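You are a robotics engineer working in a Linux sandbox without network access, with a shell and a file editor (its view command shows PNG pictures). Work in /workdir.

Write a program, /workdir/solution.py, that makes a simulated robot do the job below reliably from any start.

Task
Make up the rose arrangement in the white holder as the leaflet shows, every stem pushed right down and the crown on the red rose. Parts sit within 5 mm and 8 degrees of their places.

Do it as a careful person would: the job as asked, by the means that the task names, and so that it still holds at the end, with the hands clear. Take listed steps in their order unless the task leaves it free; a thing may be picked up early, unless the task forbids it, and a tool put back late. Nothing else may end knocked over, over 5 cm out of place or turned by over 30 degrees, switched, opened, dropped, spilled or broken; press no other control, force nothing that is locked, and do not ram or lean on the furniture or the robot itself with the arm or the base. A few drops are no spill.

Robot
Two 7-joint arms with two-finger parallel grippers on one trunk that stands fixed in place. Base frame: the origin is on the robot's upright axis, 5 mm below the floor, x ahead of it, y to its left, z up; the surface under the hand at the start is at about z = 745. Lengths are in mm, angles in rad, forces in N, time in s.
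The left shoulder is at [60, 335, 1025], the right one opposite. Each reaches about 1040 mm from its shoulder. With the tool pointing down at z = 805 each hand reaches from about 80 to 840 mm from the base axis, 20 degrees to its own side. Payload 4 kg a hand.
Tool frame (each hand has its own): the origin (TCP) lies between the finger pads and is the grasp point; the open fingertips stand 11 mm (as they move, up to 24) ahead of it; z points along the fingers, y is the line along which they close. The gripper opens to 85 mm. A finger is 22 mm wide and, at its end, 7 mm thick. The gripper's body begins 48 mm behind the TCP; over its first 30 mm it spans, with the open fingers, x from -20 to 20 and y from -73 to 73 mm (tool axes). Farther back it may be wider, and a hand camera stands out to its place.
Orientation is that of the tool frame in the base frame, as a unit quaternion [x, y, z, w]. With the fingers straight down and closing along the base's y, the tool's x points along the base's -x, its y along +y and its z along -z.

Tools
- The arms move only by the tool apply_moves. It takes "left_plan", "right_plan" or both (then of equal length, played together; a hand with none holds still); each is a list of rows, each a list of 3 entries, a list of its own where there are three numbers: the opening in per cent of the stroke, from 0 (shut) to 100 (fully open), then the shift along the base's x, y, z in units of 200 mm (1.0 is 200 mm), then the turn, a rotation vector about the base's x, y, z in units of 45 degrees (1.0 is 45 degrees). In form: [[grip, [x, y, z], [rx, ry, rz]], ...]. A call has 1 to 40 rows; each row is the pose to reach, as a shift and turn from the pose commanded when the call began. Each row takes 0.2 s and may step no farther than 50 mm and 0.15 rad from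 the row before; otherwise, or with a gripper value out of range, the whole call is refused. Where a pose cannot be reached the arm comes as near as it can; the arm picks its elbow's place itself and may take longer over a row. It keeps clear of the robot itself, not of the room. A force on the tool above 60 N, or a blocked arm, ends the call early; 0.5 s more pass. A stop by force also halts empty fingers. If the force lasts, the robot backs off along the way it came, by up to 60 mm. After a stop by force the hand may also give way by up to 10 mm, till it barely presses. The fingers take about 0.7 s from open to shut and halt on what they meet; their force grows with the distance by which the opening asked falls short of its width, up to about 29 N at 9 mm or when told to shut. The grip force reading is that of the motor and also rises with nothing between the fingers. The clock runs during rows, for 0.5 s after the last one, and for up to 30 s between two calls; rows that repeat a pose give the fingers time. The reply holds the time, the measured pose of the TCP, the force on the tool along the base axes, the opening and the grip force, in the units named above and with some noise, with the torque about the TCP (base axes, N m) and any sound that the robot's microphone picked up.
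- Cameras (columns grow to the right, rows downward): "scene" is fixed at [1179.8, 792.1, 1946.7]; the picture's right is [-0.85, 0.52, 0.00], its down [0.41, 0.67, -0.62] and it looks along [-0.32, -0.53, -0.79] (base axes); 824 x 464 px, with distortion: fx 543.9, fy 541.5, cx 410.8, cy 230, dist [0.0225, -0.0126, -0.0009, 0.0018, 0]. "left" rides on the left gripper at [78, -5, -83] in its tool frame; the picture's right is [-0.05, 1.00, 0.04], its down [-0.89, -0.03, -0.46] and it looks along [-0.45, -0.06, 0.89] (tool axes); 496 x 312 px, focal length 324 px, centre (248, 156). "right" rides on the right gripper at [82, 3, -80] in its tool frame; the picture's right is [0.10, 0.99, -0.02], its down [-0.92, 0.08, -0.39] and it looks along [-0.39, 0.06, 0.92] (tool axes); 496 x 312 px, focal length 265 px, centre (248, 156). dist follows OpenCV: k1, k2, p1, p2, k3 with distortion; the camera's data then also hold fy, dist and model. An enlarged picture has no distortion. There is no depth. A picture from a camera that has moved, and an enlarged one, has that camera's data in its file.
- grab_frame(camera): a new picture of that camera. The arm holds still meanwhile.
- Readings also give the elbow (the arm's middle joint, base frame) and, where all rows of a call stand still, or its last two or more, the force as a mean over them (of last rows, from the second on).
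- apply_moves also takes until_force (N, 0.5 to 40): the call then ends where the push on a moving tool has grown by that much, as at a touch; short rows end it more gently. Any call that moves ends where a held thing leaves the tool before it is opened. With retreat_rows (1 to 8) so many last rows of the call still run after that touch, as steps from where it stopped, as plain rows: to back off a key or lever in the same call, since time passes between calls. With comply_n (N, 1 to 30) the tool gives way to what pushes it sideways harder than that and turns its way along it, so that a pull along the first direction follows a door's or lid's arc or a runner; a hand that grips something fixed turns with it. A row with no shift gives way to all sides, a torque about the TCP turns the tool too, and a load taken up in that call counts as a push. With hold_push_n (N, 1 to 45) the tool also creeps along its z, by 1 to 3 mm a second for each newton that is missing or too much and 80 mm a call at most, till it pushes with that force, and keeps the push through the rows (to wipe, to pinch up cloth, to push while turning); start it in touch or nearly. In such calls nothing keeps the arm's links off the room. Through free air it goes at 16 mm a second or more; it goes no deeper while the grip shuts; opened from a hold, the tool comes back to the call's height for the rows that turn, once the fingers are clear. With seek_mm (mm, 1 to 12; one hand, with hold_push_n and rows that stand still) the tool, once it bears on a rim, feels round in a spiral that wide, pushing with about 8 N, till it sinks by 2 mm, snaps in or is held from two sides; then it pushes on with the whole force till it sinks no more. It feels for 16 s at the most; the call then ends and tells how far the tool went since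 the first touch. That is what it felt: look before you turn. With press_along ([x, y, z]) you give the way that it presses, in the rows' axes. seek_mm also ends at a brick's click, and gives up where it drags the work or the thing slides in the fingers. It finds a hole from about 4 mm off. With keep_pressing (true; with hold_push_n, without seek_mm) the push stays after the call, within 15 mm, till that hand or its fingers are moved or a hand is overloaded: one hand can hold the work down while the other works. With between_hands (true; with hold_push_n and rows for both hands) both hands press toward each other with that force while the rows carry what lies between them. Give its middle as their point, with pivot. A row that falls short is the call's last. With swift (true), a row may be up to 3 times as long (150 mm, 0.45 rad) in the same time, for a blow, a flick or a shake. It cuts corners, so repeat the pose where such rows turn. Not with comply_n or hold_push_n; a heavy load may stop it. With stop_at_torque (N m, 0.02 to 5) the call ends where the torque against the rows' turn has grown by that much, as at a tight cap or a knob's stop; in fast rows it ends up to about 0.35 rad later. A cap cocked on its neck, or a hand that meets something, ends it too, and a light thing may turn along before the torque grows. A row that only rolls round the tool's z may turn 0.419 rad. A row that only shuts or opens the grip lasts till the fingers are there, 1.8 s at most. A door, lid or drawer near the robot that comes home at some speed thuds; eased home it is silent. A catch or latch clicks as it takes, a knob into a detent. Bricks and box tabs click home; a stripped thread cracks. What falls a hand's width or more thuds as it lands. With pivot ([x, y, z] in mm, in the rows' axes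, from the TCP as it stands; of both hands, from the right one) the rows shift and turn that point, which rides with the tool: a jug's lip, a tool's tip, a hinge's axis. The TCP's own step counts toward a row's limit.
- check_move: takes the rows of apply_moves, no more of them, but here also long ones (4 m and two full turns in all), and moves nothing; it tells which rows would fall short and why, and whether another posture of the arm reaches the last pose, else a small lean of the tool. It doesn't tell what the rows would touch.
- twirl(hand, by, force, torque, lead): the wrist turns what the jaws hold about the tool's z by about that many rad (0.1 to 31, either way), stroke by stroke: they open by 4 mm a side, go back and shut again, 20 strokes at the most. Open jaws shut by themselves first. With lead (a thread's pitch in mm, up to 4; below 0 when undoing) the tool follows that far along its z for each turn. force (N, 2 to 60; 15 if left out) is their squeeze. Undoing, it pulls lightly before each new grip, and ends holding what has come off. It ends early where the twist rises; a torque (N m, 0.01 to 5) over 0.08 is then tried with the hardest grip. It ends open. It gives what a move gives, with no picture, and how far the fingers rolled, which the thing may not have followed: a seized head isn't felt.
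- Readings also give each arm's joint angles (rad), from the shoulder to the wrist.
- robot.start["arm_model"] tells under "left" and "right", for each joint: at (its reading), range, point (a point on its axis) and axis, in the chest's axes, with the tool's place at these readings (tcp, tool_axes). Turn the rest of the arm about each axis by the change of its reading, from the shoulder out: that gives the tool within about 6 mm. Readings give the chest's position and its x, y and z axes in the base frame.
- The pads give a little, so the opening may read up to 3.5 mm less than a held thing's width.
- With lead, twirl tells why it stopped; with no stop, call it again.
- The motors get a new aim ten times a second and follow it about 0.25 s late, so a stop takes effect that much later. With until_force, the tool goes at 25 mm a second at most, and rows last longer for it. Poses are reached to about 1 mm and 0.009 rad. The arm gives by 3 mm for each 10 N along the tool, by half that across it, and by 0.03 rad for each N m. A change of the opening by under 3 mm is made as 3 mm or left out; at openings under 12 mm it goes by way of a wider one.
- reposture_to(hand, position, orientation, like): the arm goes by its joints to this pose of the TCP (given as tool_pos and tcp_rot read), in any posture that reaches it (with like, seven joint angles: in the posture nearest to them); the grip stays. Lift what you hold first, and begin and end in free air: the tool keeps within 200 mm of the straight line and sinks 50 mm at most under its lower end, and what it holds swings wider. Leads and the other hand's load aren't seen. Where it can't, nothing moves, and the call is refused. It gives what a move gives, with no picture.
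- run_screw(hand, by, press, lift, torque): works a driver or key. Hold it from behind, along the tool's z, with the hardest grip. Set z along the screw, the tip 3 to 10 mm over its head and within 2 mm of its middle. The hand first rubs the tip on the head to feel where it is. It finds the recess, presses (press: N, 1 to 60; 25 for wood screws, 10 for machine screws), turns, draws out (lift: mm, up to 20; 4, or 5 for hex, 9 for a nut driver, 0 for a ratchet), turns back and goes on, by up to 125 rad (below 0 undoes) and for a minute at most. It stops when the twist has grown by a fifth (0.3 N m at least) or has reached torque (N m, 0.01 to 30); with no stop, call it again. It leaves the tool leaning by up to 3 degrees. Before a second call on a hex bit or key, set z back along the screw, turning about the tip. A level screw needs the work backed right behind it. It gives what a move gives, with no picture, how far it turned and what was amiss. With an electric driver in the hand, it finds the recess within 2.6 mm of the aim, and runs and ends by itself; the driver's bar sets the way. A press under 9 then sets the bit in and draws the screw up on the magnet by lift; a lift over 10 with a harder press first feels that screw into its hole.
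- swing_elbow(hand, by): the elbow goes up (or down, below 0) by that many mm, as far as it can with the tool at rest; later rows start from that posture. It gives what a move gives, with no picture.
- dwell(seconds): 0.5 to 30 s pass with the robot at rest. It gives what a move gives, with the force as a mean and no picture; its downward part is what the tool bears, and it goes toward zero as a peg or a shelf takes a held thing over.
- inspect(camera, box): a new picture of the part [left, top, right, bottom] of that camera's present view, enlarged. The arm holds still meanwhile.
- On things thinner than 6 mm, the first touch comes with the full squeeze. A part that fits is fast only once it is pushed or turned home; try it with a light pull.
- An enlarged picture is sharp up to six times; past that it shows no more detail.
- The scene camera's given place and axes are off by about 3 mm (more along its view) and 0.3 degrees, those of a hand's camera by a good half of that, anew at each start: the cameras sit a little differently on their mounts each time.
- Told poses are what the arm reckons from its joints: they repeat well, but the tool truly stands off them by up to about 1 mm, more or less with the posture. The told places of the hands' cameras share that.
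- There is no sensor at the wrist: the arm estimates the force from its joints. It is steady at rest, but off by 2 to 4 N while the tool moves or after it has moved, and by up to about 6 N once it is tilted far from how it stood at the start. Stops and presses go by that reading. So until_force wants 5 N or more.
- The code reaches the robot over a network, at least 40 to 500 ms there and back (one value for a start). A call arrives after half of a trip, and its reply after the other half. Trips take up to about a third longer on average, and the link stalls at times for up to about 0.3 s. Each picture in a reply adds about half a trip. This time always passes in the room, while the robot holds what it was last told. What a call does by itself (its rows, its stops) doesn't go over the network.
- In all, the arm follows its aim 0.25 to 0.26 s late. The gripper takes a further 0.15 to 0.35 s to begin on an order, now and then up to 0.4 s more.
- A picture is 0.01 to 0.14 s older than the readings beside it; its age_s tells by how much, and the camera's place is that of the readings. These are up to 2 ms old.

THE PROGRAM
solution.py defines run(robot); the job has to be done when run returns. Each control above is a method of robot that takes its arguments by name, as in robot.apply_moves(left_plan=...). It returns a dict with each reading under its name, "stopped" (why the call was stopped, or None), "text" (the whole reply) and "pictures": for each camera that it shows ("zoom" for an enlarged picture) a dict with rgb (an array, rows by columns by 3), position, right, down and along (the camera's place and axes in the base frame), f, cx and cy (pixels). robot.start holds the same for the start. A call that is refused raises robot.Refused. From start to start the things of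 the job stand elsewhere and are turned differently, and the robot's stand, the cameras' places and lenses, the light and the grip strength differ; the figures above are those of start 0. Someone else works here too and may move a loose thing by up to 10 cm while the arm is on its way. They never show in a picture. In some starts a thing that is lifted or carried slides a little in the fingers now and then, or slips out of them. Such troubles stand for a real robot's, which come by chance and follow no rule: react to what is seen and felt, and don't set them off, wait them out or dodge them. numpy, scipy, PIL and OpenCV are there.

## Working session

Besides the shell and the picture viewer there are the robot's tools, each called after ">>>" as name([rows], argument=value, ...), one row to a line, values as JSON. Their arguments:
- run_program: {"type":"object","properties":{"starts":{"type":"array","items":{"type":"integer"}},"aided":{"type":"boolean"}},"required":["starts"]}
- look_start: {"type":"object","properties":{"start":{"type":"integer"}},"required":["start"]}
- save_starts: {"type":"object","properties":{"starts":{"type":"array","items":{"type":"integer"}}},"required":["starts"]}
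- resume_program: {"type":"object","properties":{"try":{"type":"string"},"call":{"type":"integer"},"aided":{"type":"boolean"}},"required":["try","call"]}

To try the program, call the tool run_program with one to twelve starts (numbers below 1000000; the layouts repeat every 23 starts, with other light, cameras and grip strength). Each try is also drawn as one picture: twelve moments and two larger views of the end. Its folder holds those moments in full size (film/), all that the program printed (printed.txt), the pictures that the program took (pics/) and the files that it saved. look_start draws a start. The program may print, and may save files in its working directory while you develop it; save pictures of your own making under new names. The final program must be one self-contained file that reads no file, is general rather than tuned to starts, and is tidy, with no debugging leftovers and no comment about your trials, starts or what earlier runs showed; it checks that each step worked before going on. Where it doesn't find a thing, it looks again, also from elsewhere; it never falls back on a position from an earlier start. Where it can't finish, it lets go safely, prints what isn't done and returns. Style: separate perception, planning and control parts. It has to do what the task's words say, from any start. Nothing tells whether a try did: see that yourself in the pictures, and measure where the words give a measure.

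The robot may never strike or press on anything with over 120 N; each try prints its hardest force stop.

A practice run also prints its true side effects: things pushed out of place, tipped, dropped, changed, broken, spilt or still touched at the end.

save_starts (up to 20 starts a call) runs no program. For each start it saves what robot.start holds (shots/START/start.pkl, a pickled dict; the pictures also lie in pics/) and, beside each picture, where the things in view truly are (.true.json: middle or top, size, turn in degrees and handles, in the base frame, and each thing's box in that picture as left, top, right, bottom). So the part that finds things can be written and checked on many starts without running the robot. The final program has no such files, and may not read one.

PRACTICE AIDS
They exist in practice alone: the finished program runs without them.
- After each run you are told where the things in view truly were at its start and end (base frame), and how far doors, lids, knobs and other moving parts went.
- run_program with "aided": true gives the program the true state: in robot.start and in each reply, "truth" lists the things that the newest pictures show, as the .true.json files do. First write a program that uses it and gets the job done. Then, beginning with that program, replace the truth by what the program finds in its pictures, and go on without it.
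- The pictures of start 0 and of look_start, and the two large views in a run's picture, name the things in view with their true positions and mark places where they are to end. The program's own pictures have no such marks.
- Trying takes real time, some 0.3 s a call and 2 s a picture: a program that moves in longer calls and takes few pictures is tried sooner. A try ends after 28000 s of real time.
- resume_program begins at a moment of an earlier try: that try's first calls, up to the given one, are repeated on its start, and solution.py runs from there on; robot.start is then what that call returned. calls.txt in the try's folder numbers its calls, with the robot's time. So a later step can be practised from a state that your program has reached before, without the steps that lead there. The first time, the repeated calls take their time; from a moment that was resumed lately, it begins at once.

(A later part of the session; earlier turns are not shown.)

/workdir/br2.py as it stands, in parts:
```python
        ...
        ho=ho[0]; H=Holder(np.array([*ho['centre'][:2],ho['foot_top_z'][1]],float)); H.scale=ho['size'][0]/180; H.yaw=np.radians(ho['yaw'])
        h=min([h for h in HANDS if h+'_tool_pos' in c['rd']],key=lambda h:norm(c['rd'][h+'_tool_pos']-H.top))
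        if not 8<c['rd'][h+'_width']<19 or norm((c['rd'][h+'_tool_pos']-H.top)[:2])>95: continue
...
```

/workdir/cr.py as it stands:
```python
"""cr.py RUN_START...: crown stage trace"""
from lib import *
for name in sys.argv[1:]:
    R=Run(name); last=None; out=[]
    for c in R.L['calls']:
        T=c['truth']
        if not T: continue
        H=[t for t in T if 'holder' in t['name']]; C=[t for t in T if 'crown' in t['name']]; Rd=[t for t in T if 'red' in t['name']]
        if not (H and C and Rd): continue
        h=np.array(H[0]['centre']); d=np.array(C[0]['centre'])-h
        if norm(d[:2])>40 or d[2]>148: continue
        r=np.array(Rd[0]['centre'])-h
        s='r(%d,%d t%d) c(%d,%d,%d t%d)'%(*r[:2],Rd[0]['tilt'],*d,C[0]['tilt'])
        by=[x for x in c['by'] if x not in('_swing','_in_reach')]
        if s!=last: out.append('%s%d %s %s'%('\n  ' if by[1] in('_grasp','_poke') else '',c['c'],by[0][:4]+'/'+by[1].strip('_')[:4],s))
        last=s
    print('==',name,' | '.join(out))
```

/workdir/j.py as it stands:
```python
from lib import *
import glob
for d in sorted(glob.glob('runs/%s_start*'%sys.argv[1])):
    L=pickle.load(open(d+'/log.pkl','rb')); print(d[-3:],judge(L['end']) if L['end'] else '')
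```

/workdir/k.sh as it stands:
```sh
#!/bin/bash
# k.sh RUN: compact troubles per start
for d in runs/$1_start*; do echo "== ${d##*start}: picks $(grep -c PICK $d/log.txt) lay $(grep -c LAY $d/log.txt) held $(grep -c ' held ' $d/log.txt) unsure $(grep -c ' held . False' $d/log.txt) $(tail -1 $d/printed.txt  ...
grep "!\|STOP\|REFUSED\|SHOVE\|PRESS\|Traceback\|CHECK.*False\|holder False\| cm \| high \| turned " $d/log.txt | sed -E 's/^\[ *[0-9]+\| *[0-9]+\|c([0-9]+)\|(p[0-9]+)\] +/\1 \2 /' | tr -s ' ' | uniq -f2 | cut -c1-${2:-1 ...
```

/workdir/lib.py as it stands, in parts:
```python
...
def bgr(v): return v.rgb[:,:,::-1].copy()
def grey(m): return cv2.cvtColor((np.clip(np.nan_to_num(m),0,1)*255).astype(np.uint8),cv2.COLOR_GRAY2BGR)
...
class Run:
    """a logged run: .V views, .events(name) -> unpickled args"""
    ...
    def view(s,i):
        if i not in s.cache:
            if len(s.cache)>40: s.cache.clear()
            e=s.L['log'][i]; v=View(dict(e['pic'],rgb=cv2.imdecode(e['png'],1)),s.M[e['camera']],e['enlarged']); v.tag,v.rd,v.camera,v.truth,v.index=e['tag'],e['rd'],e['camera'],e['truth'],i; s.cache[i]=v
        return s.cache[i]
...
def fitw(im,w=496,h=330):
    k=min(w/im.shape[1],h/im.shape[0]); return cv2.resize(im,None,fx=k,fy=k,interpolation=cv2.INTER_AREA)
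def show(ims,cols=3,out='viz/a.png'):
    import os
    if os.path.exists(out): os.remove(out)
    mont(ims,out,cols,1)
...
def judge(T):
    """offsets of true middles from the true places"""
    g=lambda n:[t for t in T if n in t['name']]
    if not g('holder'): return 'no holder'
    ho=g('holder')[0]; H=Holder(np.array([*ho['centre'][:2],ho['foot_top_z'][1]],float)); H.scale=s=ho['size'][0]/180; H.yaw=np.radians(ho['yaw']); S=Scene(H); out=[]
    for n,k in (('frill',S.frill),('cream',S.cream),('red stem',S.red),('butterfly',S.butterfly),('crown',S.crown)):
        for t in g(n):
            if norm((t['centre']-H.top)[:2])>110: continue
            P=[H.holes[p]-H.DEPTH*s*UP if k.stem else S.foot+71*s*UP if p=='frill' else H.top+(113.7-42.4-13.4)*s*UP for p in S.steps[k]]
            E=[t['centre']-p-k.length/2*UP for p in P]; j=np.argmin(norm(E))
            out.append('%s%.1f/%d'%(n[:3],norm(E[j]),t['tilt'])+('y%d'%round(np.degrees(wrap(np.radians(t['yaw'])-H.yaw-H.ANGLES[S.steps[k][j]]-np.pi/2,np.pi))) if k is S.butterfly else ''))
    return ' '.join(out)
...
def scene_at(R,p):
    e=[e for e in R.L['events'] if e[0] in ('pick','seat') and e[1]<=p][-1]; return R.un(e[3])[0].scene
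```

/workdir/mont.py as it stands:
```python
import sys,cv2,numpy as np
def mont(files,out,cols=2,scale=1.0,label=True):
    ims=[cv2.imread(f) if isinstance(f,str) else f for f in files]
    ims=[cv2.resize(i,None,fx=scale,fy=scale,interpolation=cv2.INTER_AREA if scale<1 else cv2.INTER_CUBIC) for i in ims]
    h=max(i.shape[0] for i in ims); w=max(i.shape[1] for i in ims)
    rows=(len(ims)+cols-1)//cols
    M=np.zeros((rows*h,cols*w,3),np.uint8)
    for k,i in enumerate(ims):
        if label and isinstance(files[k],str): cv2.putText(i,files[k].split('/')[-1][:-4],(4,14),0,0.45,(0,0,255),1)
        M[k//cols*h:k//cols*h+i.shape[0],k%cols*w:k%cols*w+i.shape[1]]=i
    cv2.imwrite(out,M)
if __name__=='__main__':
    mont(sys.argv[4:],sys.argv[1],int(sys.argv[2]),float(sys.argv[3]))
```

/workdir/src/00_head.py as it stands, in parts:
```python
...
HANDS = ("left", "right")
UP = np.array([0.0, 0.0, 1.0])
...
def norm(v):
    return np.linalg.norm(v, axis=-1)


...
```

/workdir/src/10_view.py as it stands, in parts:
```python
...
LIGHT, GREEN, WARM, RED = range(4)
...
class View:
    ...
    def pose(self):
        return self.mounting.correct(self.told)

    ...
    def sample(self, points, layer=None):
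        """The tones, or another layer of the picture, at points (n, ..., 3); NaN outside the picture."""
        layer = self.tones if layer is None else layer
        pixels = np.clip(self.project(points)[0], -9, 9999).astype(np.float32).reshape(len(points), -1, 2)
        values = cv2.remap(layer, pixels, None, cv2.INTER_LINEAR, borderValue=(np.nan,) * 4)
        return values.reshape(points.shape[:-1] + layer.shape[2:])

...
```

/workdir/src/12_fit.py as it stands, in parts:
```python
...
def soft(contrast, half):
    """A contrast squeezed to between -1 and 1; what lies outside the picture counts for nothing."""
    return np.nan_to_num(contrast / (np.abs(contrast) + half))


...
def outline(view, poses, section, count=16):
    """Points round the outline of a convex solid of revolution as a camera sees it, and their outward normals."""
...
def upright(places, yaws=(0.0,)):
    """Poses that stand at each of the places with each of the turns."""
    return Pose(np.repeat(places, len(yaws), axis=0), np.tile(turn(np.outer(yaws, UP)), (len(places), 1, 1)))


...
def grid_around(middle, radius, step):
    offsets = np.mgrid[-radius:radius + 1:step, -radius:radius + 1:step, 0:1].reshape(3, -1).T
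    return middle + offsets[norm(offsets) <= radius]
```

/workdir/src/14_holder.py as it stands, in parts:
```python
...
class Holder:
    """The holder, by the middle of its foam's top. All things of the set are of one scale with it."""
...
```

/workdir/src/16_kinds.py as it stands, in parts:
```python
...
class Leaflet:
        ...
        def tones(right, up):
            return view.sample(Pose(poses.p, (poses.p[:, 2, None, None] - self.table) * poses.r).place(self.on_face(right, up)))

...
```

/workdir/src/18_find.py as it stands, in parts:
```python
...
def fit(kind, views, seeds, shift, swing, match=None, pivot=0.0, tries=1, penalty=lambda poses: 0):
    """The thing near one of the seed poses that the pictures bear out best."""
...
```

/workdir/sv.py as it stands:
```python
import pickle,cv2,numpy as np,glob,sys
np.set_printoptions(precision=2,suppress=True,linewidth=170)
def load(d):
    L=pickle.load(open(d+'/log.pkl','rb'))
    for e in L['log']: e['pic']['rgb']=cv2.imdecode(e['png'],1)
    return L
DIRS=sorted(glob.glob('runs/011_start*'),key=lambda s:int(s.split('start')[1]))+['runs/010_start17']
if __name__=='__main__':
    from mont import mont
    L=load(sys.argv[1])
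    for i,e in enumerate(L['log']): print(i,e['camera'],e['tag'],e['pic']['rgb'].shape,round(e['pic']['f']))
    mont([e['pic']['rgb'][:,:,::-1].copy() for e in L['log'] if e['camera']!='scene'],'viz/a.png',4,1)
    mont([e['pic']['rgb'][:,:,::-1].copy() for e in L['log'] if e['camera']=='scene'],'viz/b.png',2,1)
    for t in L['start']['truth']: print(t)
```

>>> run_program(starts=[89,101,102,103,104,105,106,107,108,109], aided=true)

```text
start 89: the program ran to its end; ended at 1354 s after 682 calls; force stops 0; side effects: none; picture: runs/025_start89/film.png
truly, at the start (base frame, mm): flower holder middle [650.0, 92.0, 782.0], turned 47.0 degrees; pleated frill middle [833.0, 394.0, 765.0], turned 126.0 degrees; cream stem rose middle [481.0, 102.0, 754.0], turned 153.0 degrees; cream stem rose middle [365.0, -55.0, 754.0], turned -38.0 degrees; cream stem rose middle [559.0, -33.0, 783.0], turned 115.0 degrees; cream stem rose middle [523.0, -93.0, 783.0], turned -159.0 degrees; cream stem rose middle [596.0, -97.0, 783.0], turned -49.0 degrees; cream stem rose middle [562.0, -156.0, 783.0], turned -19.0 degrees; red stem rose middle [418.0, -204.0, 754.0], turned 35.0 degrees; butterfly pick middle [667.0, -97.0, 806.0], turned -120.0 degrees; butterfly pick middle [632.0, -157.0, 806.0], turned -120.0 degrees; butterfly pick middle [597.0, -218.0, 806.0], turned -120.0 degrees; little crown middle [756.0, 264.0, 742.0], turned -41.0 degrees; stem block middle [544.0, -106.0, 750.0], turned -120.0 degrees
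truly, at the end (base frame, mm): flower holder middle [651.0, 93.0, 782.0], turned 47.0 degrees; pleated frill middle [651.0, 93.0, 838.0], turned 88.0 degrees; cream stem rose middle [635.0, 146.0, 835.0], turned 46.0 degrees; cream stem rose middle [687.0, 133.0, 835.0], turned -112.0 degrees; cream stem rose middle [599.0, 107.0, 835.0], turned 132.0 degrees; cream stem rose middle [612.0, 54.0, 835.0], turned -133.0 degrees; cream stem rose middle [668.0, 41.0, 835.0], turned -52.0 degrees; cream stem rose middle [704.0, 82.0, 835.0], turned -23.0 degrees; red stem rose middle [651.0, 92.0, 847.0], turned 74.0 degrees; butterfly pick middle [636.0, 28.0, 858.0], turned 168.0 degrees; butterfly pick middle [603.0, 139.0, 858.0], turned -134.0 degrees; butterfly pick middle [715.0, 113.0, 858.0], turned -75.0 degrees; little crown middle [649.0, 93.0, 903.0], turned 1.0 degrees
The arrangement is complete.

start 101: the program ran to its end; ended at 1068 s after 605 calls; force stops 0; side effects: none; picture: runs/025_start101/film.png
truly, at the start (base frame, mm): flower holder middle [712.0, 61.0, 787.0], turned -115.0 degrees; pleated frill middle [906.0, 256.0, 770.0], turned -153.0 degrees; cream stem rose middle [491.0, -38.0, 774.0], turned -53.0 degrees; cream stem rose middle [412.0, -183.0, 787.0], turned 96.0 degrees; cream stem rose middle [589.0, 6.0, 758.0], turned 96.0 degrees; cream stem rose middle [483.0, -198.0, 787.0], turned 179.0 degrees; cream stem rose middle [651.0, -124.0, 752.0], turned 47.0 degrees; cream stem rose middle [509.0, -266.0, 787.0], turned 0.0 degrees; red stem rose middle [438.0, -257.0, 800.0], turned -123.0 degrees; butterfly pick middle [627.0, -225.0, 811.0], turned -131.0 degrees; butterfly pick middle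 [581.0, -279.0, 811.0], turned -131.0 degrees; butterfly pick middle [536.0, -332.0, 811.0], turned -131.0 degrees; little crown middle [727.0, 292.0, 746.0], turned -101.0 degrees; stem block middle [502.0, -214.0, 755.0], turned -131.0 degrees
truly, at the end (base frame, mm): flower holder middle [712.0, 61.0, 787.0], turned -115.0 degrees; pleated frill middle [711.0, 60.0, 843.0], turned -175.0 degrees; cream stem rose middle [766.0, 65.0, 840.0], turned -69.0 degrees; cream stem rose middle [743.0, 17.0, 840.0], turned -109.0 degrees; cream stem rose middle [734.0, 109.0, 840.0], turned 149.0 degrees; cream stem rose middle [657.0, 57.0, 840.0], turned -157.0 degrees; cream stem rose middle [687.0, 12.0, 840.0], turned 59.0 degrees; cream stem rose middle [680.0, 105.0, 840.0], turned 175.0 degrees; red stem rose middle [712.0, 60.0, 853.0], turned -50.0 degrees; butterfly pick middle [706.0, 127.0, 863.0], turned -176.0 degrees; butterfly pick middle [773.0, 33.0, 863.0], turned -115.0 degrees; butterfly pick middle [656.0, 23.0, 863.0], turned -56.0 degrees; little crown middle [712.0, 58.0, 908.0], turned -11.0 degrees
The arrangement is complete.

start 102: the program ran to its end; ended at 1310 s after 784 calls; force stops 0; side effects: none; picture: runs/025_start102/film.png
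truly, at the start (base frame, mm): flower holder middle [548.0, 424.0, 790.0], turned 18.0 degrees; pleated frill middle [653.0, 684.0, 773.0], turned -33.0 degrees; cream stem rose middle [381.0, 213.0, 791.0], turned 79.0 degrees; cream stem rose middle [324.0, 29.0, 762.0], turned 72.0 degrees; cream stem rose middle [454.0, 238.0, 791.0], turned 173.0 degrees; cream stem rose middle [442.0, 163.0, 791.0], turned -101.0 degrees; cream stem rose middle [510.0, 187.0, 791.0], turned -46.0 degrees; cream stem rose middle [533.0, -34.0, 761.0], turned 162.0 degrees; red stem rose middle [461.0, -33.0, 761.0], turned 120.0 degrees; butterfly pick middle [575.0, 217.0, 815.0], turned -100.0 degrees; butterfly pick middle [562.0, 146.0, 815.0], turned -101.0 degrees; butterfly pick middle [549.0, 77.0, 815.0], turned -101.0 degrees; little crown middle [349.0, 397.0, 749.0], turned -162.0 degrees; stem block middle [464.0, 160.0, 758.0], turned -101.0 degrees
truly, at the end (base frame, mm): flower holder middle [543.0, 366.0, 790.0], turned 18.0 degrees; pleated frill middle [544.0, 366.0, 847.0], turned -21.0 degrees; cream stem rose middle [504.0, 402.0, 844.0], turned 150.0 degrees; cream stem rose middle [597.0, 385.0, 844.0], turned 153.0 degrees; cream stem rose middle [531.0, 311.0, 844.0], turned 161.0 degrees; cream stem rose middle [490.0, 349.0, 844.0], turned -73.0 degrees; cream stem rose middle [583.0, 328.0, 844.0], turned -17.0 degrees; cream stem rose middle [555.0, 421.0, 844.0], turned -126.0 degrees; red stem rose middle [542.0, 365.0, 857.0], turned -173.0 degrees; butterfly pick middle [523.0, 431.0, 867.0], turned 19.0 degrees; butterfly pick middle [496.0, 318.0, 868.0], turned -40.0 degrees; butterfly pick middle [610.0, 353.0, 867.0], turned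 -102.0 degrees; little crown middle [541.0, 365.0, 913.0], turned -147.0 degrees
The arrangement is complete.

start 103: the program ran to its end; ended at 1073 s after 654 calls; force stops 0; side effects: none; picture: runs/025_start103/film.png
truly, at the start (base frame, mm): flower holder middle [676.0, -108.0, 800.0], turned -42.0 degrees; pleated frill middle [903.0, 125.0, 783.0], turned 55.0 degrees; cream stem rose middle [400.0, -132.0, 772.0], turned 134.0 degrees; cream stem rose middle [296.0, -232.0, 772.0], turned 56.0 degrees; cream stem rose middle [571.0, -216.0, 800.0], turned 131.0 degrees; cream stem rose middle [515.0, -261.0, 800.0], turned -174.0 degrees; cream stem rose middle [583.0, -286.0, 800.0], turned -67.0 degrees; cream stem rose middle [383.0, -363.0, 772.0], turned 60.0 degrees; red stem rose middle [459.0, -304.0, 813.0], turned -135.0 degrees; butterfly pick middle [648.0, -314.0, 824.0], turned -143.0 degrees; butterfly pick middle [589.0, -350.0, 824.0], turned -143.0 degrees; butterfly pick middle [535.0, -391.0, 824.0], turned -143.0 degrees; little crown middle [726.0, 159.0, 760.0], turned -22.0 degrees; stem block middle [530.0, -277.0, 769.0], turned -143.0 degrees
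truly, at the end (base frame, mm): flower holder middle [675.0, -107.0, 800.0], turned -41.0 degrees; pleated frill middle [676.0, -107.0, 855.0], turned 24.0 degrees; cream stem rose middle [626.0, -123.0, 852.0], turned 105.0 degrees; cream stem rose middle [684.0, -56.0, 852.0], turned 40.0 degrees; cream stem rose middle [727.0, -89.0, 852.0], turned 63.0 degrees; cream stem rose middle [666.0, -160.0, 852.0], turned -83.0 degrees; cream stem rose middle [715.0, -144.0, 852.0], turned -7.0 degrees; cream stem rose middle [635.0, -71.0, 852.0], turned 40.0 degrees; red stem rose middle [674.0, -107.0, 864.0], turned -96.0 degrees; butterfly pick middle [696.0, -170.0, 875.0], turned -161.0 degrees; butterfly pick middle [718.0, -59.0, 875.0], turned 137.0 degrees; butterfly pick middle [608.0, -96.0, 875.0], turned 79.0 degrees; little crown middle [675.0, -107.0, 919.0], turned 63.0 degrees
The arrangement is complete.

start 104: the program ran to its end; ended at 1530 s after 720 calls; force stops 0; side effects: none; picture: runs/025_start104/film.png
truly, at the start (base frame, mm): flower holder middle [552.0, 478.0, 788.0], turned 92.0 degrees; pleated frill middle [652.0, 712.0, 772.0], turned -149.0 degrees; cream stem rose middle [389.0, 322.0, 760.0], turned -38.0 degrees; cream stem rose middle [315.0, 190.0, 761.0], turned -178.0 degrees; cream stem rose middle [502.0, 361.0, 760.0], turned -101.0 degrees; cream stem rose middle [488.0, 198.0, 789.0], turned -134.0 degrees; cream stem rose middle [554.0, 229.0, 789.0], turned -40.0 degrees; cream stem rose middle [569.0, 96.0, 780.0], turned 92.0 degrees; red stem rose middle [385.0, 69.0, 761.0], turned 66.0 degrees; butterfly pick middle [613.0, 251.0, 812.0], turned -95.0 degrees; butterfly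 pick middle [601.0, 189.0, 811.0], turned -95.0 degrees; butterfly pick middle [606.0, 125.0, 811.0], turned -95.0 degrees; little crown middle [435.0, 631.0, 749.0], turned -27.0 degrees; stem block middle [510.0, 197.0, 758.0], turned -95.0 degrees
truly, at the end (base frame, mm): flower holder middle [552.0, 478.0, 788.0], turned 92.0 degrees; pleated frill middle [553.0, 478.0, 842.0], turned -130.0 degrees; cream stem rose middle [506.0, 501.0, 839.0], turned 18.0 degrees; cream stem rose middle [599.0, 453.0, 839.0], turned 149.0 degrees; cream stem rose middle [508.0, 450.0, 839.0], turned -105.0 degrees; cream stem rose middle [553.0, 425.0, 839.0], turned -94.0 degrees; cream stem rose middle [552.0, 530.0, 839.0], turned 8.0 degrees; cream stem rose middle [598.0, 505.0, 839.0], turned 13.0 degrees; red stem rose middle [551.0, 478.0, 852.0], turned 65.0 degrees; butterfly pick middle [487.0, 474.0, 862.0], turned -89.0 degrees; butterfly pick middle [582.0, 535.0, 862.0], turned -28.0 degrees; butterfly pick middle [580.0, 426.0, 862.0], turned -148.0 degrees; little crown middle [550.0, 478.0, 905.0], turned 153.0 degrees
The arrangement is complete.

start 105: the program ran to its end; ended at 899 s after 531 calls; force stops 0; side effects: none; picture: runs/025_start105/film.png
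truly, at the start (base frame, mm): flower holder middle [456.0, 513.0, 793.0], turned 79.0 degrees; pleated frill middle [384.0, 818.0, 776.0], turned -169.0 degrees; cream stem rose middle [378.0, 270.0, 794.0], turned 93.0 degrees; cream stem rose middle [259.0, 137.0, 765.0], turned 18.0 degrees; cream stem rose middle [441.0, 309.0, 794.0], turned 144.0 degrees; cream stem rose middle [443.0, 235.0, 794.0], turned -126.0 degrees; cream stem rose middle [508.0, 277.0, 794.0], turned -42.0 degrees; cream stem rose middle [508.0, 203.0, 794.0], turned -5.0 degrees; red stem rose middle [382.0, 81.0, 765.0], turned 89.0 degrees; butterfly pick middle [559.0, 313.0, 817.0], turned -87.0 degrees; butterfly pick middle [567.0, 249.0, 818.0], turned -86.0 degrees; butterfly pick middle [572.0, 179.0, 818.0], turned -86.0 degrees; little crown middle [308.0, 445.0, 753.0], turned 41.0 degrees; stem block middle [467.0, 237.0, 762.0], turned -87.0 degrees
truly, at the end (base frame, mm): flower holder middle [456.0, 513.0, 793.0], turned 78.0 degrees; pleated frill middle [454.0, 512.0, 849.0], turned -169.0 degrees; cream stem rose middle [497.0, 478.0, 846.0], turned 119.0 degrees; cream stem rose middle [465.0, 567.0, 846.0], turned -138.0 degrees; cream stem rose middle [415.0, 547.0, 846.0], turned 150.0 degrees; cream stem rose middle [445.0, 458.0, 846.0], turned -80.0 degrees; cream stem rose middle [406.0, 495.0, 846.0], turned 74.0 degrees; cream stem rose middle [508.0, 529.0, 846.0], turned 61.0 degrees; red stem rose middle [456.0, 514.0, 859.0], turned 163.0 degrees; butterfly pick middle [389.0, 526.0, 870.0], turned -101.0 degrees; butterfly pick middle [478.0, 449.0, 870.0], turned 18.0 degrees; butterfly pick middle [500.0, 562.0, 870.0], turned -40.0 degrees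; little crown middle [455.0, 516.0, 915.0], turned -101.0 degrees
The arrangement is complete.

start 106: the program ran to its end; ended at 1396 s after 696 calls; force stops 0; side effects: none; picture: runs/025_start106/film.png
truly, at the start (base frame, mm): flower holder middle [455.0, 521.0, 793.0], turned 77.0 degrees; pleated frill middle [433.0, 817.0, 776.0], turned 63.0 degrees; cream stem rose middle [406.0, 320.0, 794.0], turned 87.0 degrees; cream stem rose middle [274.0, 208.0, 765.0], turned 17.0 degrees; cream stem rose middle [607.0, 406.0, 764.0], turned 48.0 degrees; cream stem rose middle [456.0, 262.0, 794.0], turned -165.0 degrees; cream stem rose middle [670.0, 355.0, 770.0], turned -153.0 degrees; cream stem rose middle [507.0, 210.0, 794.0], turned -6.0 degrees; red stem rose middle [435.0, 192.0, 806.0], turned -100.0 degrees; butterfly pick middle [592.0, 299.0, 817.0], turned -108.0 degrees; butterfly pick middle [570.0, 232.0, 817.0], turned -108.0 degrees; butterfly pick middle [550.0, 166.0, 817.0], turned -108.0 degrees; little crown middle [285.0, 572.0, 753.0], turned -52.0 degrees; stem block middle [478.0, 257.0, 761.0], turned -108.0 degrees; rose arrangement leaflet middle [782.0, 434.0, 868.0], turned -97.0 degrees
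truly, at the end (base frame, mm): flower holder middle [454.0, 521.0, 793.0], turned 77.0 degrees; pleated frill middle [454.0, 521.0, 849.0], turned 63.0 degrees; cream stem rose middle [442.0, 467.0, 846.0], turned 113.0 degrees; cream stem rose middle [506.0, 537.0, 846.0], turned 7.0 degrees; cream stem rose middle [402.0, 506.0, 846.0], turned 171.0 degrees; cream stem rose middle [467.0, 573.0, 846.0], turned -119.0 degrees; cream stem rose middle [413.0, 557.0, 846.0], turned -32.0 degrees; cream stem rose middle [494.0, 486.0, 846.0], turned 71.0 degrees; red stem rose middle [454.0, 519.0, 859.0], turned -2.0 degrees; butterfly pick middle [478.0, 463.0, 870.0], turned -160.0 degrees; butterfly pick middle [504.0, 567.0, 870.0], turned -43.0 degrees; butterfly pick middle [388.0, 535.0, 869.0], turned -103.0 degrees; little crown middle [453.0, 516.0, 914.0], turned -87.0 degrees
The arrangement is complete.

start 107: the program ran to its end; ended at 872 s after 469 calls; force stops 0; side effects: none; picture: runs/025_start107/film.png
truly, at the start (base frame, mm): flower holder middle [693.0, -167.0, 795.0], turned 134.0 degrees; pleated frill middle [911.0, 117.0, 778.0], turned 163.0 degrees; cream stem rose middle [445.0, -187.0, 795.0], turned 43.0 degrees; cream stem rose middle [352.0, -174.0, 767.0], turned 148.0 degrees; cream stem rose middle [519.0, -210.0, 795.0], turned 137.0 degrees; cream stem rose middle [465.0, -263.0, 795.0], turned 153.0 degrees; cream stem rose middle [532.0, -284.0, 795.0], turned -82.0 degrees; cream stem rose middle [481.0, -332.0, 795.0], turned -35.0 degrees; red stem rose middle [400.0, -413.0, 767.0], turned 44.0 degrees; butterfly pick middle [596.0, -309.0, 819.0], turned -137.0 degrees; butterfly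 pick middle [544.0, -356.0, 819.0], turned -137.0 degrees; butterfly pick middle [491.0, -404.0, 819.0], turned -137.0 degrees; little crown middle [549.0, 5.0, 754.0], turned -108.0 degrees; stem block middle [479.0, -278.0, 763.0], turned -137.0 degrees
truly, at the end (base frame, mm): flower holder middle [693.0, -166.0, 795.0], turned 134.0 degrees; pleated frill middle [692.0, -167.0, 851.0], turned 131.0 degrees; cream stem rose middle [708.0, -113.0, 848.0], turned 42.0 degrees; cream stem rose middle [654.0, -126.0, 848.0], turned 86.0 degrees; cream stem rose middle [639.0, -179.0, 848.0], turned 50.0 degrees; cream stem rose middle [677.0, -219.0, 848.0], turned 164.0 degrees; cream stem rose middle [745.0, -152.0, 848.0], turned -41.0 degrees; cream stem rose middle [732.0, -207.0, 848.0], turned 46.0 degrees; red stem rose middle [694.0, -167.0, 861.0], turned 44.0 degrees; butterfly pick middle [646.0, -214.0, 872.0], turned -46.0 degrees; butterfly pick middle [676.0, -102.0, 872.0], turned 15.0 degrees; butterfly pick middle [759.0, -185.0, 872.0], turned 73.0 degrees; little crown middle [694.0, -168.0, 917.0], turned -31.0 degrees
The arrangement is complete.

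start 108: the program ran to its end; ended at 955 s after 504 calls; force stops 0; side effects: none; picture: runs/025_start108/film.png
truly, at the start (base frame, mm): flower holder middle [585.0, 476.0, 801.0], turned -94.0 degrees; pleated frill middle [564.0, 765.0, 784.0], turned -120.0 degrees; cream stem rose middle [330.0, 291.0, 773.0], turned 45.0 degrees; cream stem rose middle [329.0, 99.0, 773.0], turned -171.0 degrees; cream stem rose middle [456.0, 343.0, 773.0], turned -82.0 degrees; cream stem rose middle [558.0, 130.0, 801.0], turned -151.0 degrees; cream stem rose middle [630.0, 138.0, 801.0], turned -66.0 degrees; cream stem rose middle [605.0, 73.0, 801.0], turned -10.0 degrees; red stem rose middle [529.0, 62.0, 814.0], turned -92.0 degrees; butterfly pick middle [703.0, 146.0, 824.0], turned -112.0 degrees; butterfly pick middle [678.0, 81.0, 824.0], turned -112.0 degrees; butterfly pick middle [652.0, 16.0, 824.0], turned -112.0 degrees; little crown middle [394.0, 498.0, 761.0], turned -35.0 degrees; stem block middle [580.0, 120.0, 769.0], turned -112.0 degrees
truly, at the end (base frame, mm): flower holder middle [585.0, 475.0, 801.0], turned -94.0 degrees; pleated frill middle [585.0, 475.0, 856.0], turned -142.0 degrees; cream stem rose middle [629.0, 444.0, 854.0], turned 37.0 degrees; cream stem rose middle [537.0, 451.0, 854.0], turned 179.0 degrees; cream stem rose middle [581.0, 420.0, 854.0], turned 177.0 degrees; cream stem rose middle [590.0, 530.0, 854.0], turned -83.0 degrees; cream stem rose middle [634.0, 500.0, 854.0], turned 1.0 degrees; cream stem rose middle [538.0, 506.0, 854.0], turned 20.0 degrees; red stem rose middle [584.0, 474.0, 866.0], turned 21.0 degrees; butterfly pick middle [651.0, 471.0, 877.0], turned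 -96.0 degrees; butterfly pick middle [556.0, 536.0, 877.0], turned -154.0 degrees; butterfly pick middle [545.0, 420.0, 877.0], turned -36.0 degrees; little crown middle [584.0, 474.0, 921.0], turned 56.0 degrees
The arrangement is complete.

start 109: the program ran to its end; ended at 1366 s after 764 calls; force stops 0; side effects: none; picture: runs/025_start109/film.png
truly, at the start (base frame, mm): flower holder middle [725.0, 221.0, 783.0], turned -136.0 degrees; pleated frill middle [862.0, 460.0, 766.0], turned -173.0 degrees; cream stem rose middle [538.0, 39.0, 774.0], turned 4.0 degrees; cream stem rose middle [490.0, -16.0, 774.0], turned 78.0 degrees; cream stem rose middle [619.0, 108.0, 754.0], turned -125.0 degrees; cream stem rose middle [581.0, -60.0, 784.0], turned -170.0 degrees; cream stem rose middle [821.0, 26.0, 771.0], turned 178.0 degrees; cream stem rose middle [606.0, -129.0, 784.0], turned -29.0 degrees; red stem rose middle [490.0, -196.0, 754.0], turned 56.0 degrees; butterfly pick middle [721.0, -91.0, 808.0], turned -131.0 degrees; butterfly pick middle [674.0, -146.0, 808.0], turned -131.0 degrees; butterfly pick middle [628.0, -200.0, 808.0], turned -131.0 degrees; little crown middle [580.0, 244.0, 742.0], turned 15.0 degrees; stem block middle [601.0, -74.0, 751.0], turned -131.0 degrees
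truly, at the end (base frame, mm): flower holder middle [723.0, 219.0, 783.0], turned -135.0 degrees; pleated frill middle [725.0, 218.0, 840.0], turned 178.0 degrees; cream stem rose middle [710.0, 272.0, 837.0], turned 16.0 degrees; cream stem rose middle [739.0, 164.0, 837.0], turned 105.0 degrees; cream stem rose middle [685.0, 179.0, 837.0], turned 102.0 degrees; cream stem rose middle [671.0, 233.0, 837.0], turned -135.0 degrees; cream stem rose middle [776.0, 205.0, 837.0], turned -87.0 degrees; cream stem rose middle [761.0, 259.0, 837.0], turned 7.0 degrees; red stem rose middle [721.0, 219.0, 850.0], turned -89.0 degrees; butterfly pick middle [741.0, 285.0, 861.0], turned -13.0 degrees; butterfly pick middle [771.0, 174.0, 862.0], turned -135.0 degrees; butterfly pick middle [652.0, 200.0, 861.0], turned -76.0 degrees; little crown middle [721.0, 219.0, 907.0], turned 16.0 degrees
The arrangement is complete.
```

```bash
cd /workdir && ./k.sh 025 150 12 | head -50; python3 j.py 025 | sed -E 's/cre[0-2]\.[0-9]\/[0-4] //g' | cut -c1-200; python3 br2.py 025 | grep -v '^ *\[-'
```

```text
== 101: picks 15 lay 2 held 18 unsure 4 The arrangement is complete.
== 102: picks 20 lay 2 held 28 unsure 5 The arrangement is complete.
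122 p40 STOP stopped in row 8 (right hand): the held thing left the tool; the commanded pose is now the measured one []
123 p40 ! Trouble the cream rose has slipped out of the right hand
331 p87 ! NoWay the cream rose lies a little otherwise
550 p133 ! NoWay the butterfly lies a little otherwise
582 p140 CHECK butterfly 8 True but^(492,323,922 t4|52/49) high flaws 5.8 9.9 4.7 ERR [-2. 2.6 3.9] tilt 4.7/1 yaw -2 | seat ERR [ 2.1 -1.5 -2.1] tilt
== 103: picks 16 lay 0 held 25 unsure 4 The arrangement is complete.
== 104: picks 18 lay 2 held 23 unsure 7 The arrangement is complete.
60 p28 ! Trouble the frill isn't seen where it was
358 p97 REFUSED reposture_to it found no way there; nothing moved
591 p150 CHECK butterfly 9 True but^(587,427,916 t2|69/61) high flaws 5.9 5.3 2.7 ERR [3.1 0.4 6. ] tilt 2.6/2 yaw -0 | seat ERR [ 2.1 -2.6 0.1] tilt 
609 p155 ! Trouble the grasp on the crown failed
== 105: picks 14 lay 1 held 18 unsure 5 The arrangement is complete.
90 p30 ! NoWay the cream rose lies a little otherwise
457 p107 REFUSED reposture_to it found no way there; nothing moved
== 106: picks 19 lay 3 held 22 unsure 6 The arrangement is complete.
483 p120 CHECK butterfly 8 False ERR [-1.2 -1.4 1. ] tilt 0.0/0 yaw 1
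486 p121 ! NoWay the butterfly lies a little otherwise
568 p141 CHECK butterfly 8 True but^(385,536,921 t2|62/27) turned flaws 1.6 4.0 10.1 ERR [-1.8 0.7 2.6] tilt 2.0/1 yaw -9 | seat ERR [-1.5 -1.5 1. ] t
== 107: picks 13 lay 0 held 14 unsure 1 The arrangement is complete.
324 p80 ! NoWay the butterfly lies a little otherwise
463 p114 CHECK crown crown True cro^(693,-165,914 t7|81/66) turned flaws -1.2 1.0 8.0 ERR [-0.2 2.1 -1.7] tilt 8.0/0 | seat ERR [-1.2 2. -0.5] tilt 0.
== 108: picks 15 lay 0 held 17 unsure 2 The arrangement is complete.
126 p39 ! NoWay there is no clear way for the right arm
== 109: picks 20 lay 2 held 22 unsure 5 The arrangement is complete.
542 p127 CHECK butterfly 8 True but^(656,205,920 t1|54/42) high flaws 8.2 2.7 1.2 ERR [-1.1 7.3 7. ] tilt 1.2/4 yaw -0 | seat ERR [-0.8 5.8 -1.2] tilt
545 p129 CHECK butterfly 8 False ERR [-0.6 5.5 -1.2] tilt 0.0/4 yaw 0
548 p131 CHECK butterfly 8 False ERR [-0.5 5.4 -1.2] tilt 0.0/4 yaw 0
582 p138 CHECK butterfly 8 True but^(656,209,920 t3|57/41) high flaws 8.3 6.8 3.6 ERR [-1.4 5.7 8.2] tilt 3.2/1 yaw 0 | seat ERR [-0.7 1.8 -0.2] tilt 
588 p141 ! NoWay the butterfly lies a little otherwise
== 89: picks 18 lay 0 held 25 unsure 6 The arrangement is complete.
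87 p31 ! Trouble the cream rose isn't seen where it was
304 p80 ! NoWay the cream rose lies a little otherwise
315 p81 STOP stopped in row 8 (left hand): the held thing left the tool; the commanded pose is now the measured one []
315 p81 ! Trouble the cream rose has slipped out of the left hand
101 fri1.4/0 red1.0/1 but1.0/0y-1 but0.7/0y0 but1.3/0y-1 cro3.0/1
102 fri1.0/0 red1.4/2 but1.4/0y1 but2.9/1y2 but1.5/1y0 cro2.2/2
103 fri1.0/0 red1.1/0 but1.0/1y0 but1.6/1y-2 but3.0/1y0 cro0.3/0
104 fri1.3/0 red1.1/2 but1.9/1y-1 but0.9/0y0 but7.1/5y0 cro2.2/2
105 fri2.4/0 red1.3/2 but1.7/0y1 but1.4/0y0 but1.4/0y2 cro3.2/2
106 fri0.1/0 red2.0/2 but7.6/4y3 but5.3/3y0 but1.4/0y0 cro5.1/2
107 fri1.4/0 red1.4/0 but1.9/0y0 but1.7/1y1 but1.2/0y-1 cro2.3/0
108 fri0.9/0 red1.6/0 but1.0/0y-2 but1.1/0y0 but2.7/1y-2 cro1.7/0
109 fri2.2/0 red2.0/0 but0.4/1y2 but3.6/2y0 but4.9/2y-1 cro2.0/0
t89 fri0.1/0 red1.3/0 but0.4/0y1 but1.0/0y-1 but0.7/0y-2 cro2.0/0
34
before [ 0.13 -0.22  0.82] [1.94 1.04 1.01]
after [ 0.06 -0.27  0.82] [1.89 0.98 0.95]
  1.5]
[0.  0.4 0.5 0.5 0.5 0.6 0.6 0.6 0.7 0.9 0.9 1.  1.1 1.2 1.3 1.3 1.3 1.3 1.3 1.5 1.5 1.6 1.7 1.7 1.9 2.  2.1 2.4 2.5 2.5 2.7 3.2 6.3 6.4]
```

```bash
cd /workdir && cat > rock.py <<'E'
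"""calls at which seated butterflies / the holder move while no hand is at them"""
from lib import *
import glob
for d in sorted(glob.glob('runs/%s'%sys.argv[1].replace('_','_start'))):
    R=Run(d); last={}
    for c in R.L['calls']:
        T=c['truth']; ho=[t for t in T or [] if 'holder' in t['name']]
        if not ho: continue
        ho=ho[0]; H=Holder(np.array([*ho['centre'][:2],ho['foot_top_z'][1]],float)); H.scale=ho['size'][0]/180; H.yaw=np.radians(ho['yaw']); now={'H':H.top}
        for t in T:
            if 'butterfly' in t['name'] and t['tilt']<8:
                e=t['centre']-H.holes[7:]; j=norm(e).argmin()
                if norm(e[j,:2])<10 and e[j,2]<28: now[j]=e[j]*[1,1,0]
        tools=[np.array(c['rd'][h+'_tool_pos']) for h in HANDS if h+'_tool_pos' in c['rd']]
        ch=[('H%.1f'%norm(now[k]-last[k]) if k=='H' else 'b%d %.1f>%.1f%s'%(k,norm(last[k]),norm(now[k]),'*'*any(norm(p-H.holes[7+k]-85*UP)<25 for p in tools))) for k in now if k in last and norm(now[k]-last[k])>(1.6 if k=='H' else 2.5)]
        if ch and not all('*' in x for x in ch): print(d[14:],c['c'],'/'.join([x for x in c['by'] if x not in('through','_swing')][:3]),ch)
        last=now
E
python3 rock.py '025_*' | head -40; python3 cr.py 025_106 | cut -c1-200 | tail -20
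```

```text
102 54 travel/_travel/travel ['H58.2']
104 665 line/_release/_insert ['b1 3.2>7.1']
106 475 grip/_release/_insert ['b2 2.1>0.9']
106 605 line/_release/_insert ['b1 2.1>5.1', 'b2 1.3>5.6']
109 601 line/take/_transfer ['H7.7']
109 602 line/take/_transfer ['H7.3']
109 708 grip/_release/_insert ['b2 1.3>4.0']
== 025_106 600 line/inse r(2,2 t4) c(3,4,143 t3) | 601 line/inse r(2,2 t4) c(4,6,143 t4) | 602 push/inse r(2,2 t4) c(4,5,143 t4) | 603 push/inse r(2,2 t4) c(3,5,124 t4) | 604 line/rele r(1,2 t4) c(4,7
  625 grip/gras r(-2,1 t3) c(-4,4,121 t3) | 626 line/take r(-2,1 t3) c(-4,3,122 t1) | 680 line/inse r(-2,1 t4) c(-6,2,144 t1) | 681 line/inse r(-2,1 t4) c(-6,1,141 t1) | 683 push/inse r(-2,1 t4) c(-7,
```

```bash
cd /workdir && cat > cm.py <<'E'
from lib import *
import glob,re
A=[]
for d in sorted(glob.glob('runs/%s_start*'%sys.argv[1])):
    R=Run(d); out=[]; lastp=0
    for l in open(d+'/log.txt'):
        m=re.search(r'\|p(\d+)\] +CHECK crown crown True.*?\) (\w+) flaws (\S+) (\S+) (\S+) ERR \[(.*?)\].*seat ERR \[(.*?)\]',l)
        if m:
            T=R.L['log'][int(m[1])-1]['truth']; c=[t for t in T if 'crown' in t['name']][0]; h=[t for t in T if 'holder' in t['name']][0]
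            tr=(np.array(c['centre'])-h['centre'])[:2]; ce=np.array(m[6].split(),float)[:2]; he=np.array(m[7].split(),float)[:2]+tr
            out.append(('|' if int(m[1])>lastp+3 else '')+'%s/%.1f'%(m[4],norm(tr))); lastp=int(m[1]); A.append((*ce,*he,*(ce-he),float(m[4]),norm(tr)))
    print(d[5:8],d[14:],' '.join(out),' err crown',np.round(A[-1][:2],1),'holder',np.round(A[-1][2:4],1)) if out else 0
A=np.array(A); print([np.sqrt((norm(A[:,k:k+2])**2).mean()).round(2) for k in (0,2,4)],(A[:,6]-A[:,7]).std())
E
python3 cm.py '02[345]' | cut -c1-200
```

```text
023 79 |2.1/2.2  err crown [-0.  -0.2] holder [0.3 0.1]
023 81 |2.0/3.2  err crown [-0.3  1. ] holder [-1.2  0.1]
023 82 |1.5/1.0  err crown [-0.1 -0.4] holder [ 0.5 -0.4]
023 83 |2.8/3.0  err crown [-0.   0.8] holder [-0.2  0.6]
023 84 |4.7/6.1 5.1/6.1 |2.3/1.4  err crown [0.2 0.4] holder [-0.6  1.7]
023 85 |3.1/2.8  err crown [-0.2  0.5] holder [-0.4  0.3]
023 86 |5.5/5.4 5.6/5.4 |3.2/4.1  err crown [-0.3 -0.3] holder [0.5 1.3]
023 91 |4.4/4.5 4.7/4.5 |5.0/5.4 3.6/5.4  err crown [0.2 0.4] holder [-1.3 -0.6]
024 100 |3.3/4.1  err crown [-0.4  0.2] holder [-1.1 -0.9]
024 78 |6.3/5.4 6.4/5.4 |6.5/6.3 6.2/6.3 |1.1/3.6  err crown [0. 0.] holder [1.5 2.1]
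024 87 |3.1/3.2  err crown [-1.   0.5] holder [-1.1  1.4]
024 88 |0.6/1.4  err crown [ 0.3 -0. ] holder [-1.1  1.4]
024 90 |4.0/4.5  err crown [-0.5  0.4] holder [-0.5  1. ]
024 96 |3.1/3.2  err crown [ 0.1 -0.3] holder [-0.6 -0.2]
024 97 |3.1/2.2  err crown [-0.9  1. ] holder [-0.4 -0.7]
024 98 |0.8/1.0  err crown [0.3 0.2] holder [-0.4  0.8]
024 99 |1.0/3.0 2.9/3.0  err crown [-0.  -0.6] holder [-0.1 -0.8]
025 101 |3.9/3.0  err crown [ 0.4 -1.3] holder [-0.1 -0.5]
025 102 |5.9/5.8 5.2/5.8 |6.9/7.8 6.9/7.8 |6.0/6.3 6.8/6.3 |3.6/2.2  err crown [ 0.6 -0.2] holder [1.6 0.8]
025 103 |5.6/5.1 5.4/5.1 |5.9/6.1 6.0/6.1 |6.1/5.4 6.1/5.4 |5.1/5.0 4.9/5.0 |0.1/0.0  err crown [-0.2  0.6] holder [-0.3  0.6]
025 104 |5.1/4.5 5.0/4.5 |2.3/2.0  err crown [-0.6  0.4] holder [-0.6 -0.8]
025 105 |1.7/3.2  err crown [ 0.7 -0.9] holder [-0.2  0.4]
025 106 |5.0/4.2 4.6/4.2 |3.5/5.1  err crown [-0.8  0.2] holder [-2.2 -1.2]
025 107 |1.0/2.2 1.6/2.2  err crown [-0.2 -0.1] holder [-0.1 -0.7]
025 108 |5.6/6.7 6.0/6.7 |2.0/1.4  err crown [-0.3  0.4] holder [-1.   1.4]
025 109 |2.7/2.0  err crown [ 0.1 -0.8] holder [0.6 0.2]
025 89 |4.2/5.0 5.1/5.0 |6.1/6.7 6.4/6.7 |2.4/2.0  err crown [ 0.1 -1. ] holder [-0.1  0.6]
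[np.float64(0.88), np.float64(1.4), np.float64(1.32)] 0.7982871617100078
```

```bash
cd /workdir && sed -n 1,32p src/14_holder.py; sed -n '/^def follow_holder/,$p' src/14_holder.py; cat > t.py <<'E'
from lib import *
import glob,re
ims=[]
for d in ['025_106','023_91','024_78']:
    R=Run(d); P=[int(m[1]) for m in re.finditer(r'\|p(\d+)\] +CHECK crown',open(R.d+'/log.txt').read())]; p=P[-1]
    for i in (p-2,p-1):
        v=R.view(i); ims+=[fitw(bgr(v),400,260),fitw(grey(v.tones[...,GREEN]*2),400,260)]
show(ims,4)
E
python3 t.py
```

```text
# ---------------------------------------------------------------- Perception: the holder and the cameras' errors

class Holder:
    """The holder, by the middle of its foam's top. All things of the set are of one scale with it."""

    HEIGHT, DISH, FOAM, DEPTH, CHAMFER = 99.4, 71.0, 75.0, 42.4, 2.5
    CENTRE, RING, OUTER = [0], [1, 2, 3, 4, 5, 6], [7, 8, 9]
    RADII = np.array([0] + [53.0] * 6 + [65.3] * 3)
    ANGLES = np.radians([0, 0, 60, 120, 180, 240, 300, 90, 210, 330])

    def __init__(self, top):
        self.top, self.yaw, self.scale = top, 0.0, 1.0

    table = property(lambda self: self.top[2] - self.HEIGHT * self.scale)
    holes = property(lambda self: self.top + self.scale * self.RADII[:, None] * heading(self.ANGLES + self.yaw))

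    def solids(self):
        foot = Pose([*self.top[:2], self.table], np.eye(3))
        sections = ([(0, 0), (76, 0), (76, 8), (0, 14)], [(0, 10), (50, 10), (68, 58), (0, 58)],
                    [(0, 56), (78, 56), (90, 69), (90, 73), (0, 73)], [(0, 70), (77, 70), (76, 99.4), (0, 99.4)])
        return [Lathe(foot, self.scale * np.array(section)) for section in sections]


def find_foam(views):
    """Places where a picture shows a green patch as large as the foam, the likeliest first."""
    found = []
    for view in views:
        for pixels in blobs(view.tones[..., GREEN] > 0.15):
            if len(pixels) > 200:
                points = view.at_height(pixels, USUAL_TABLE + Holder.HEIGHT - 8)
def follow_holder(holder, sightings):
    """Slides and turns the holder on the table to where its holes are seen now."""
    before = np.r_[holder.top[:2], holder.yaw]

    def misfit(values):
        holder.top, holder.yaw = np.r_[values[:2], holder.top[2]], values[2]
        return np.concatenate([sighting.errors(holder).ravel() for sighting in sightings] + [(values - before) * [0.1, 0.1, 3]])

    misfit(least_squares(misfit, np.r_[sightings[0].top[:2], sightings[0].yaw]).x)
```

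View /workdir/viz/a.png

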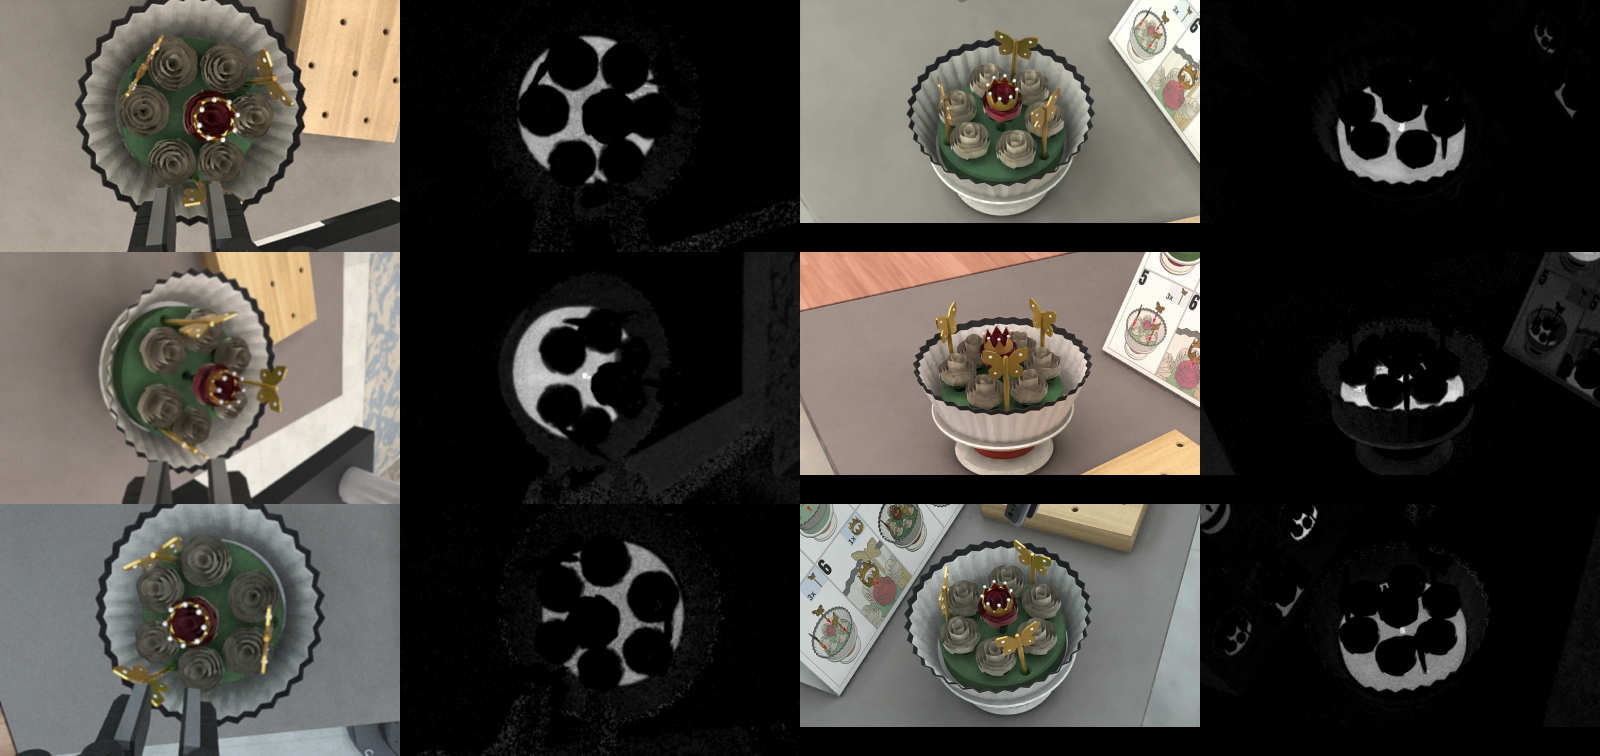

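```bash
cd /workdir && cat > t.py <<'E'
from lib import *
import glob,re
class Foam:
    def __init__(s,scale,sec): s.section=scale*np.array(sec,float)
    def match(s,view,poses):
        edge,normals=outline(view,poses,s.section,120)
        inside,outside=(view.sample(edge+side*normals)[...,GREEN] for side in (-W,W))
        return soft(inside-outside,0.4).mean(axis=1)
D=[]
for d in sorted(glob.glob('runs/02[345]_start*')):
    R=Run(d); P=[int(m[1]) for m in re.finditer(r'\|p(\d+)\] +CHECK crown',open(R.d+'/log.txt').read())]
    for p in P[-2:]:
        V=[R.view(p-2),R.view(p-1)]; H=scene_at(R,p).holder; h=[t for t in V[0].truth if 'holder' in t['name']][0]
        D.append((V,H,np.array(h['centre'][:2])))
print(len(D))
W=1
# radius fit
for sec in ([(75,-28),(75,0)],[(76,-28),(76,0)],[(77,-28),(77,0)],[(78,-28),(78,0)],[(77,-28),(77,-3),(75,0)],[(78,-28),(78,-3),(75,0)],[(76,-28),(76,-3),(74,0)]):
    E=[];C=[]
    for V,H,t in D:
        f=fit(Foam(H.scale,sec),V,upright(grid_around(H.top,6,1.5)),[1,1,0],0); E.append(norm(f.pose.p[:2]-t)); C.append(f.clarity)
    print(sec,np.percentile(E,[50,80,95,100]).round(2),np.percentile(C,[0,50]).round(3),flush=True)
E
python3 t.py | head
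```

```text
39
[(75, -28), (75, 0)] [2.   2.78 3.38 3.48] [0.07 0.13]
[(76, -28), (76, 0)] [1.06 1.7  2.39 2.65] [0.08 0.16]
[(77, -28), (77, 0)] [1.32 1.98 2.67 2.95] [0.07 0.14]
[(78, -28), (78, 0)] [2.58 3.16 3.8  4.25] [0.06 0.11]
[(77, -28), (77, -3), (75, 0)] [0.82 1.51 1.83 2.51] [0.09 0.17]
[(78, -28), (78, -3), (75, 0)] [1.91 2.57 3.49 3.8 ] [0.07 0.13]
[(76, -28), (76, -3), (74, 0)] [0.91 1.51 2.2  2.35] [0.09 0.17]
```

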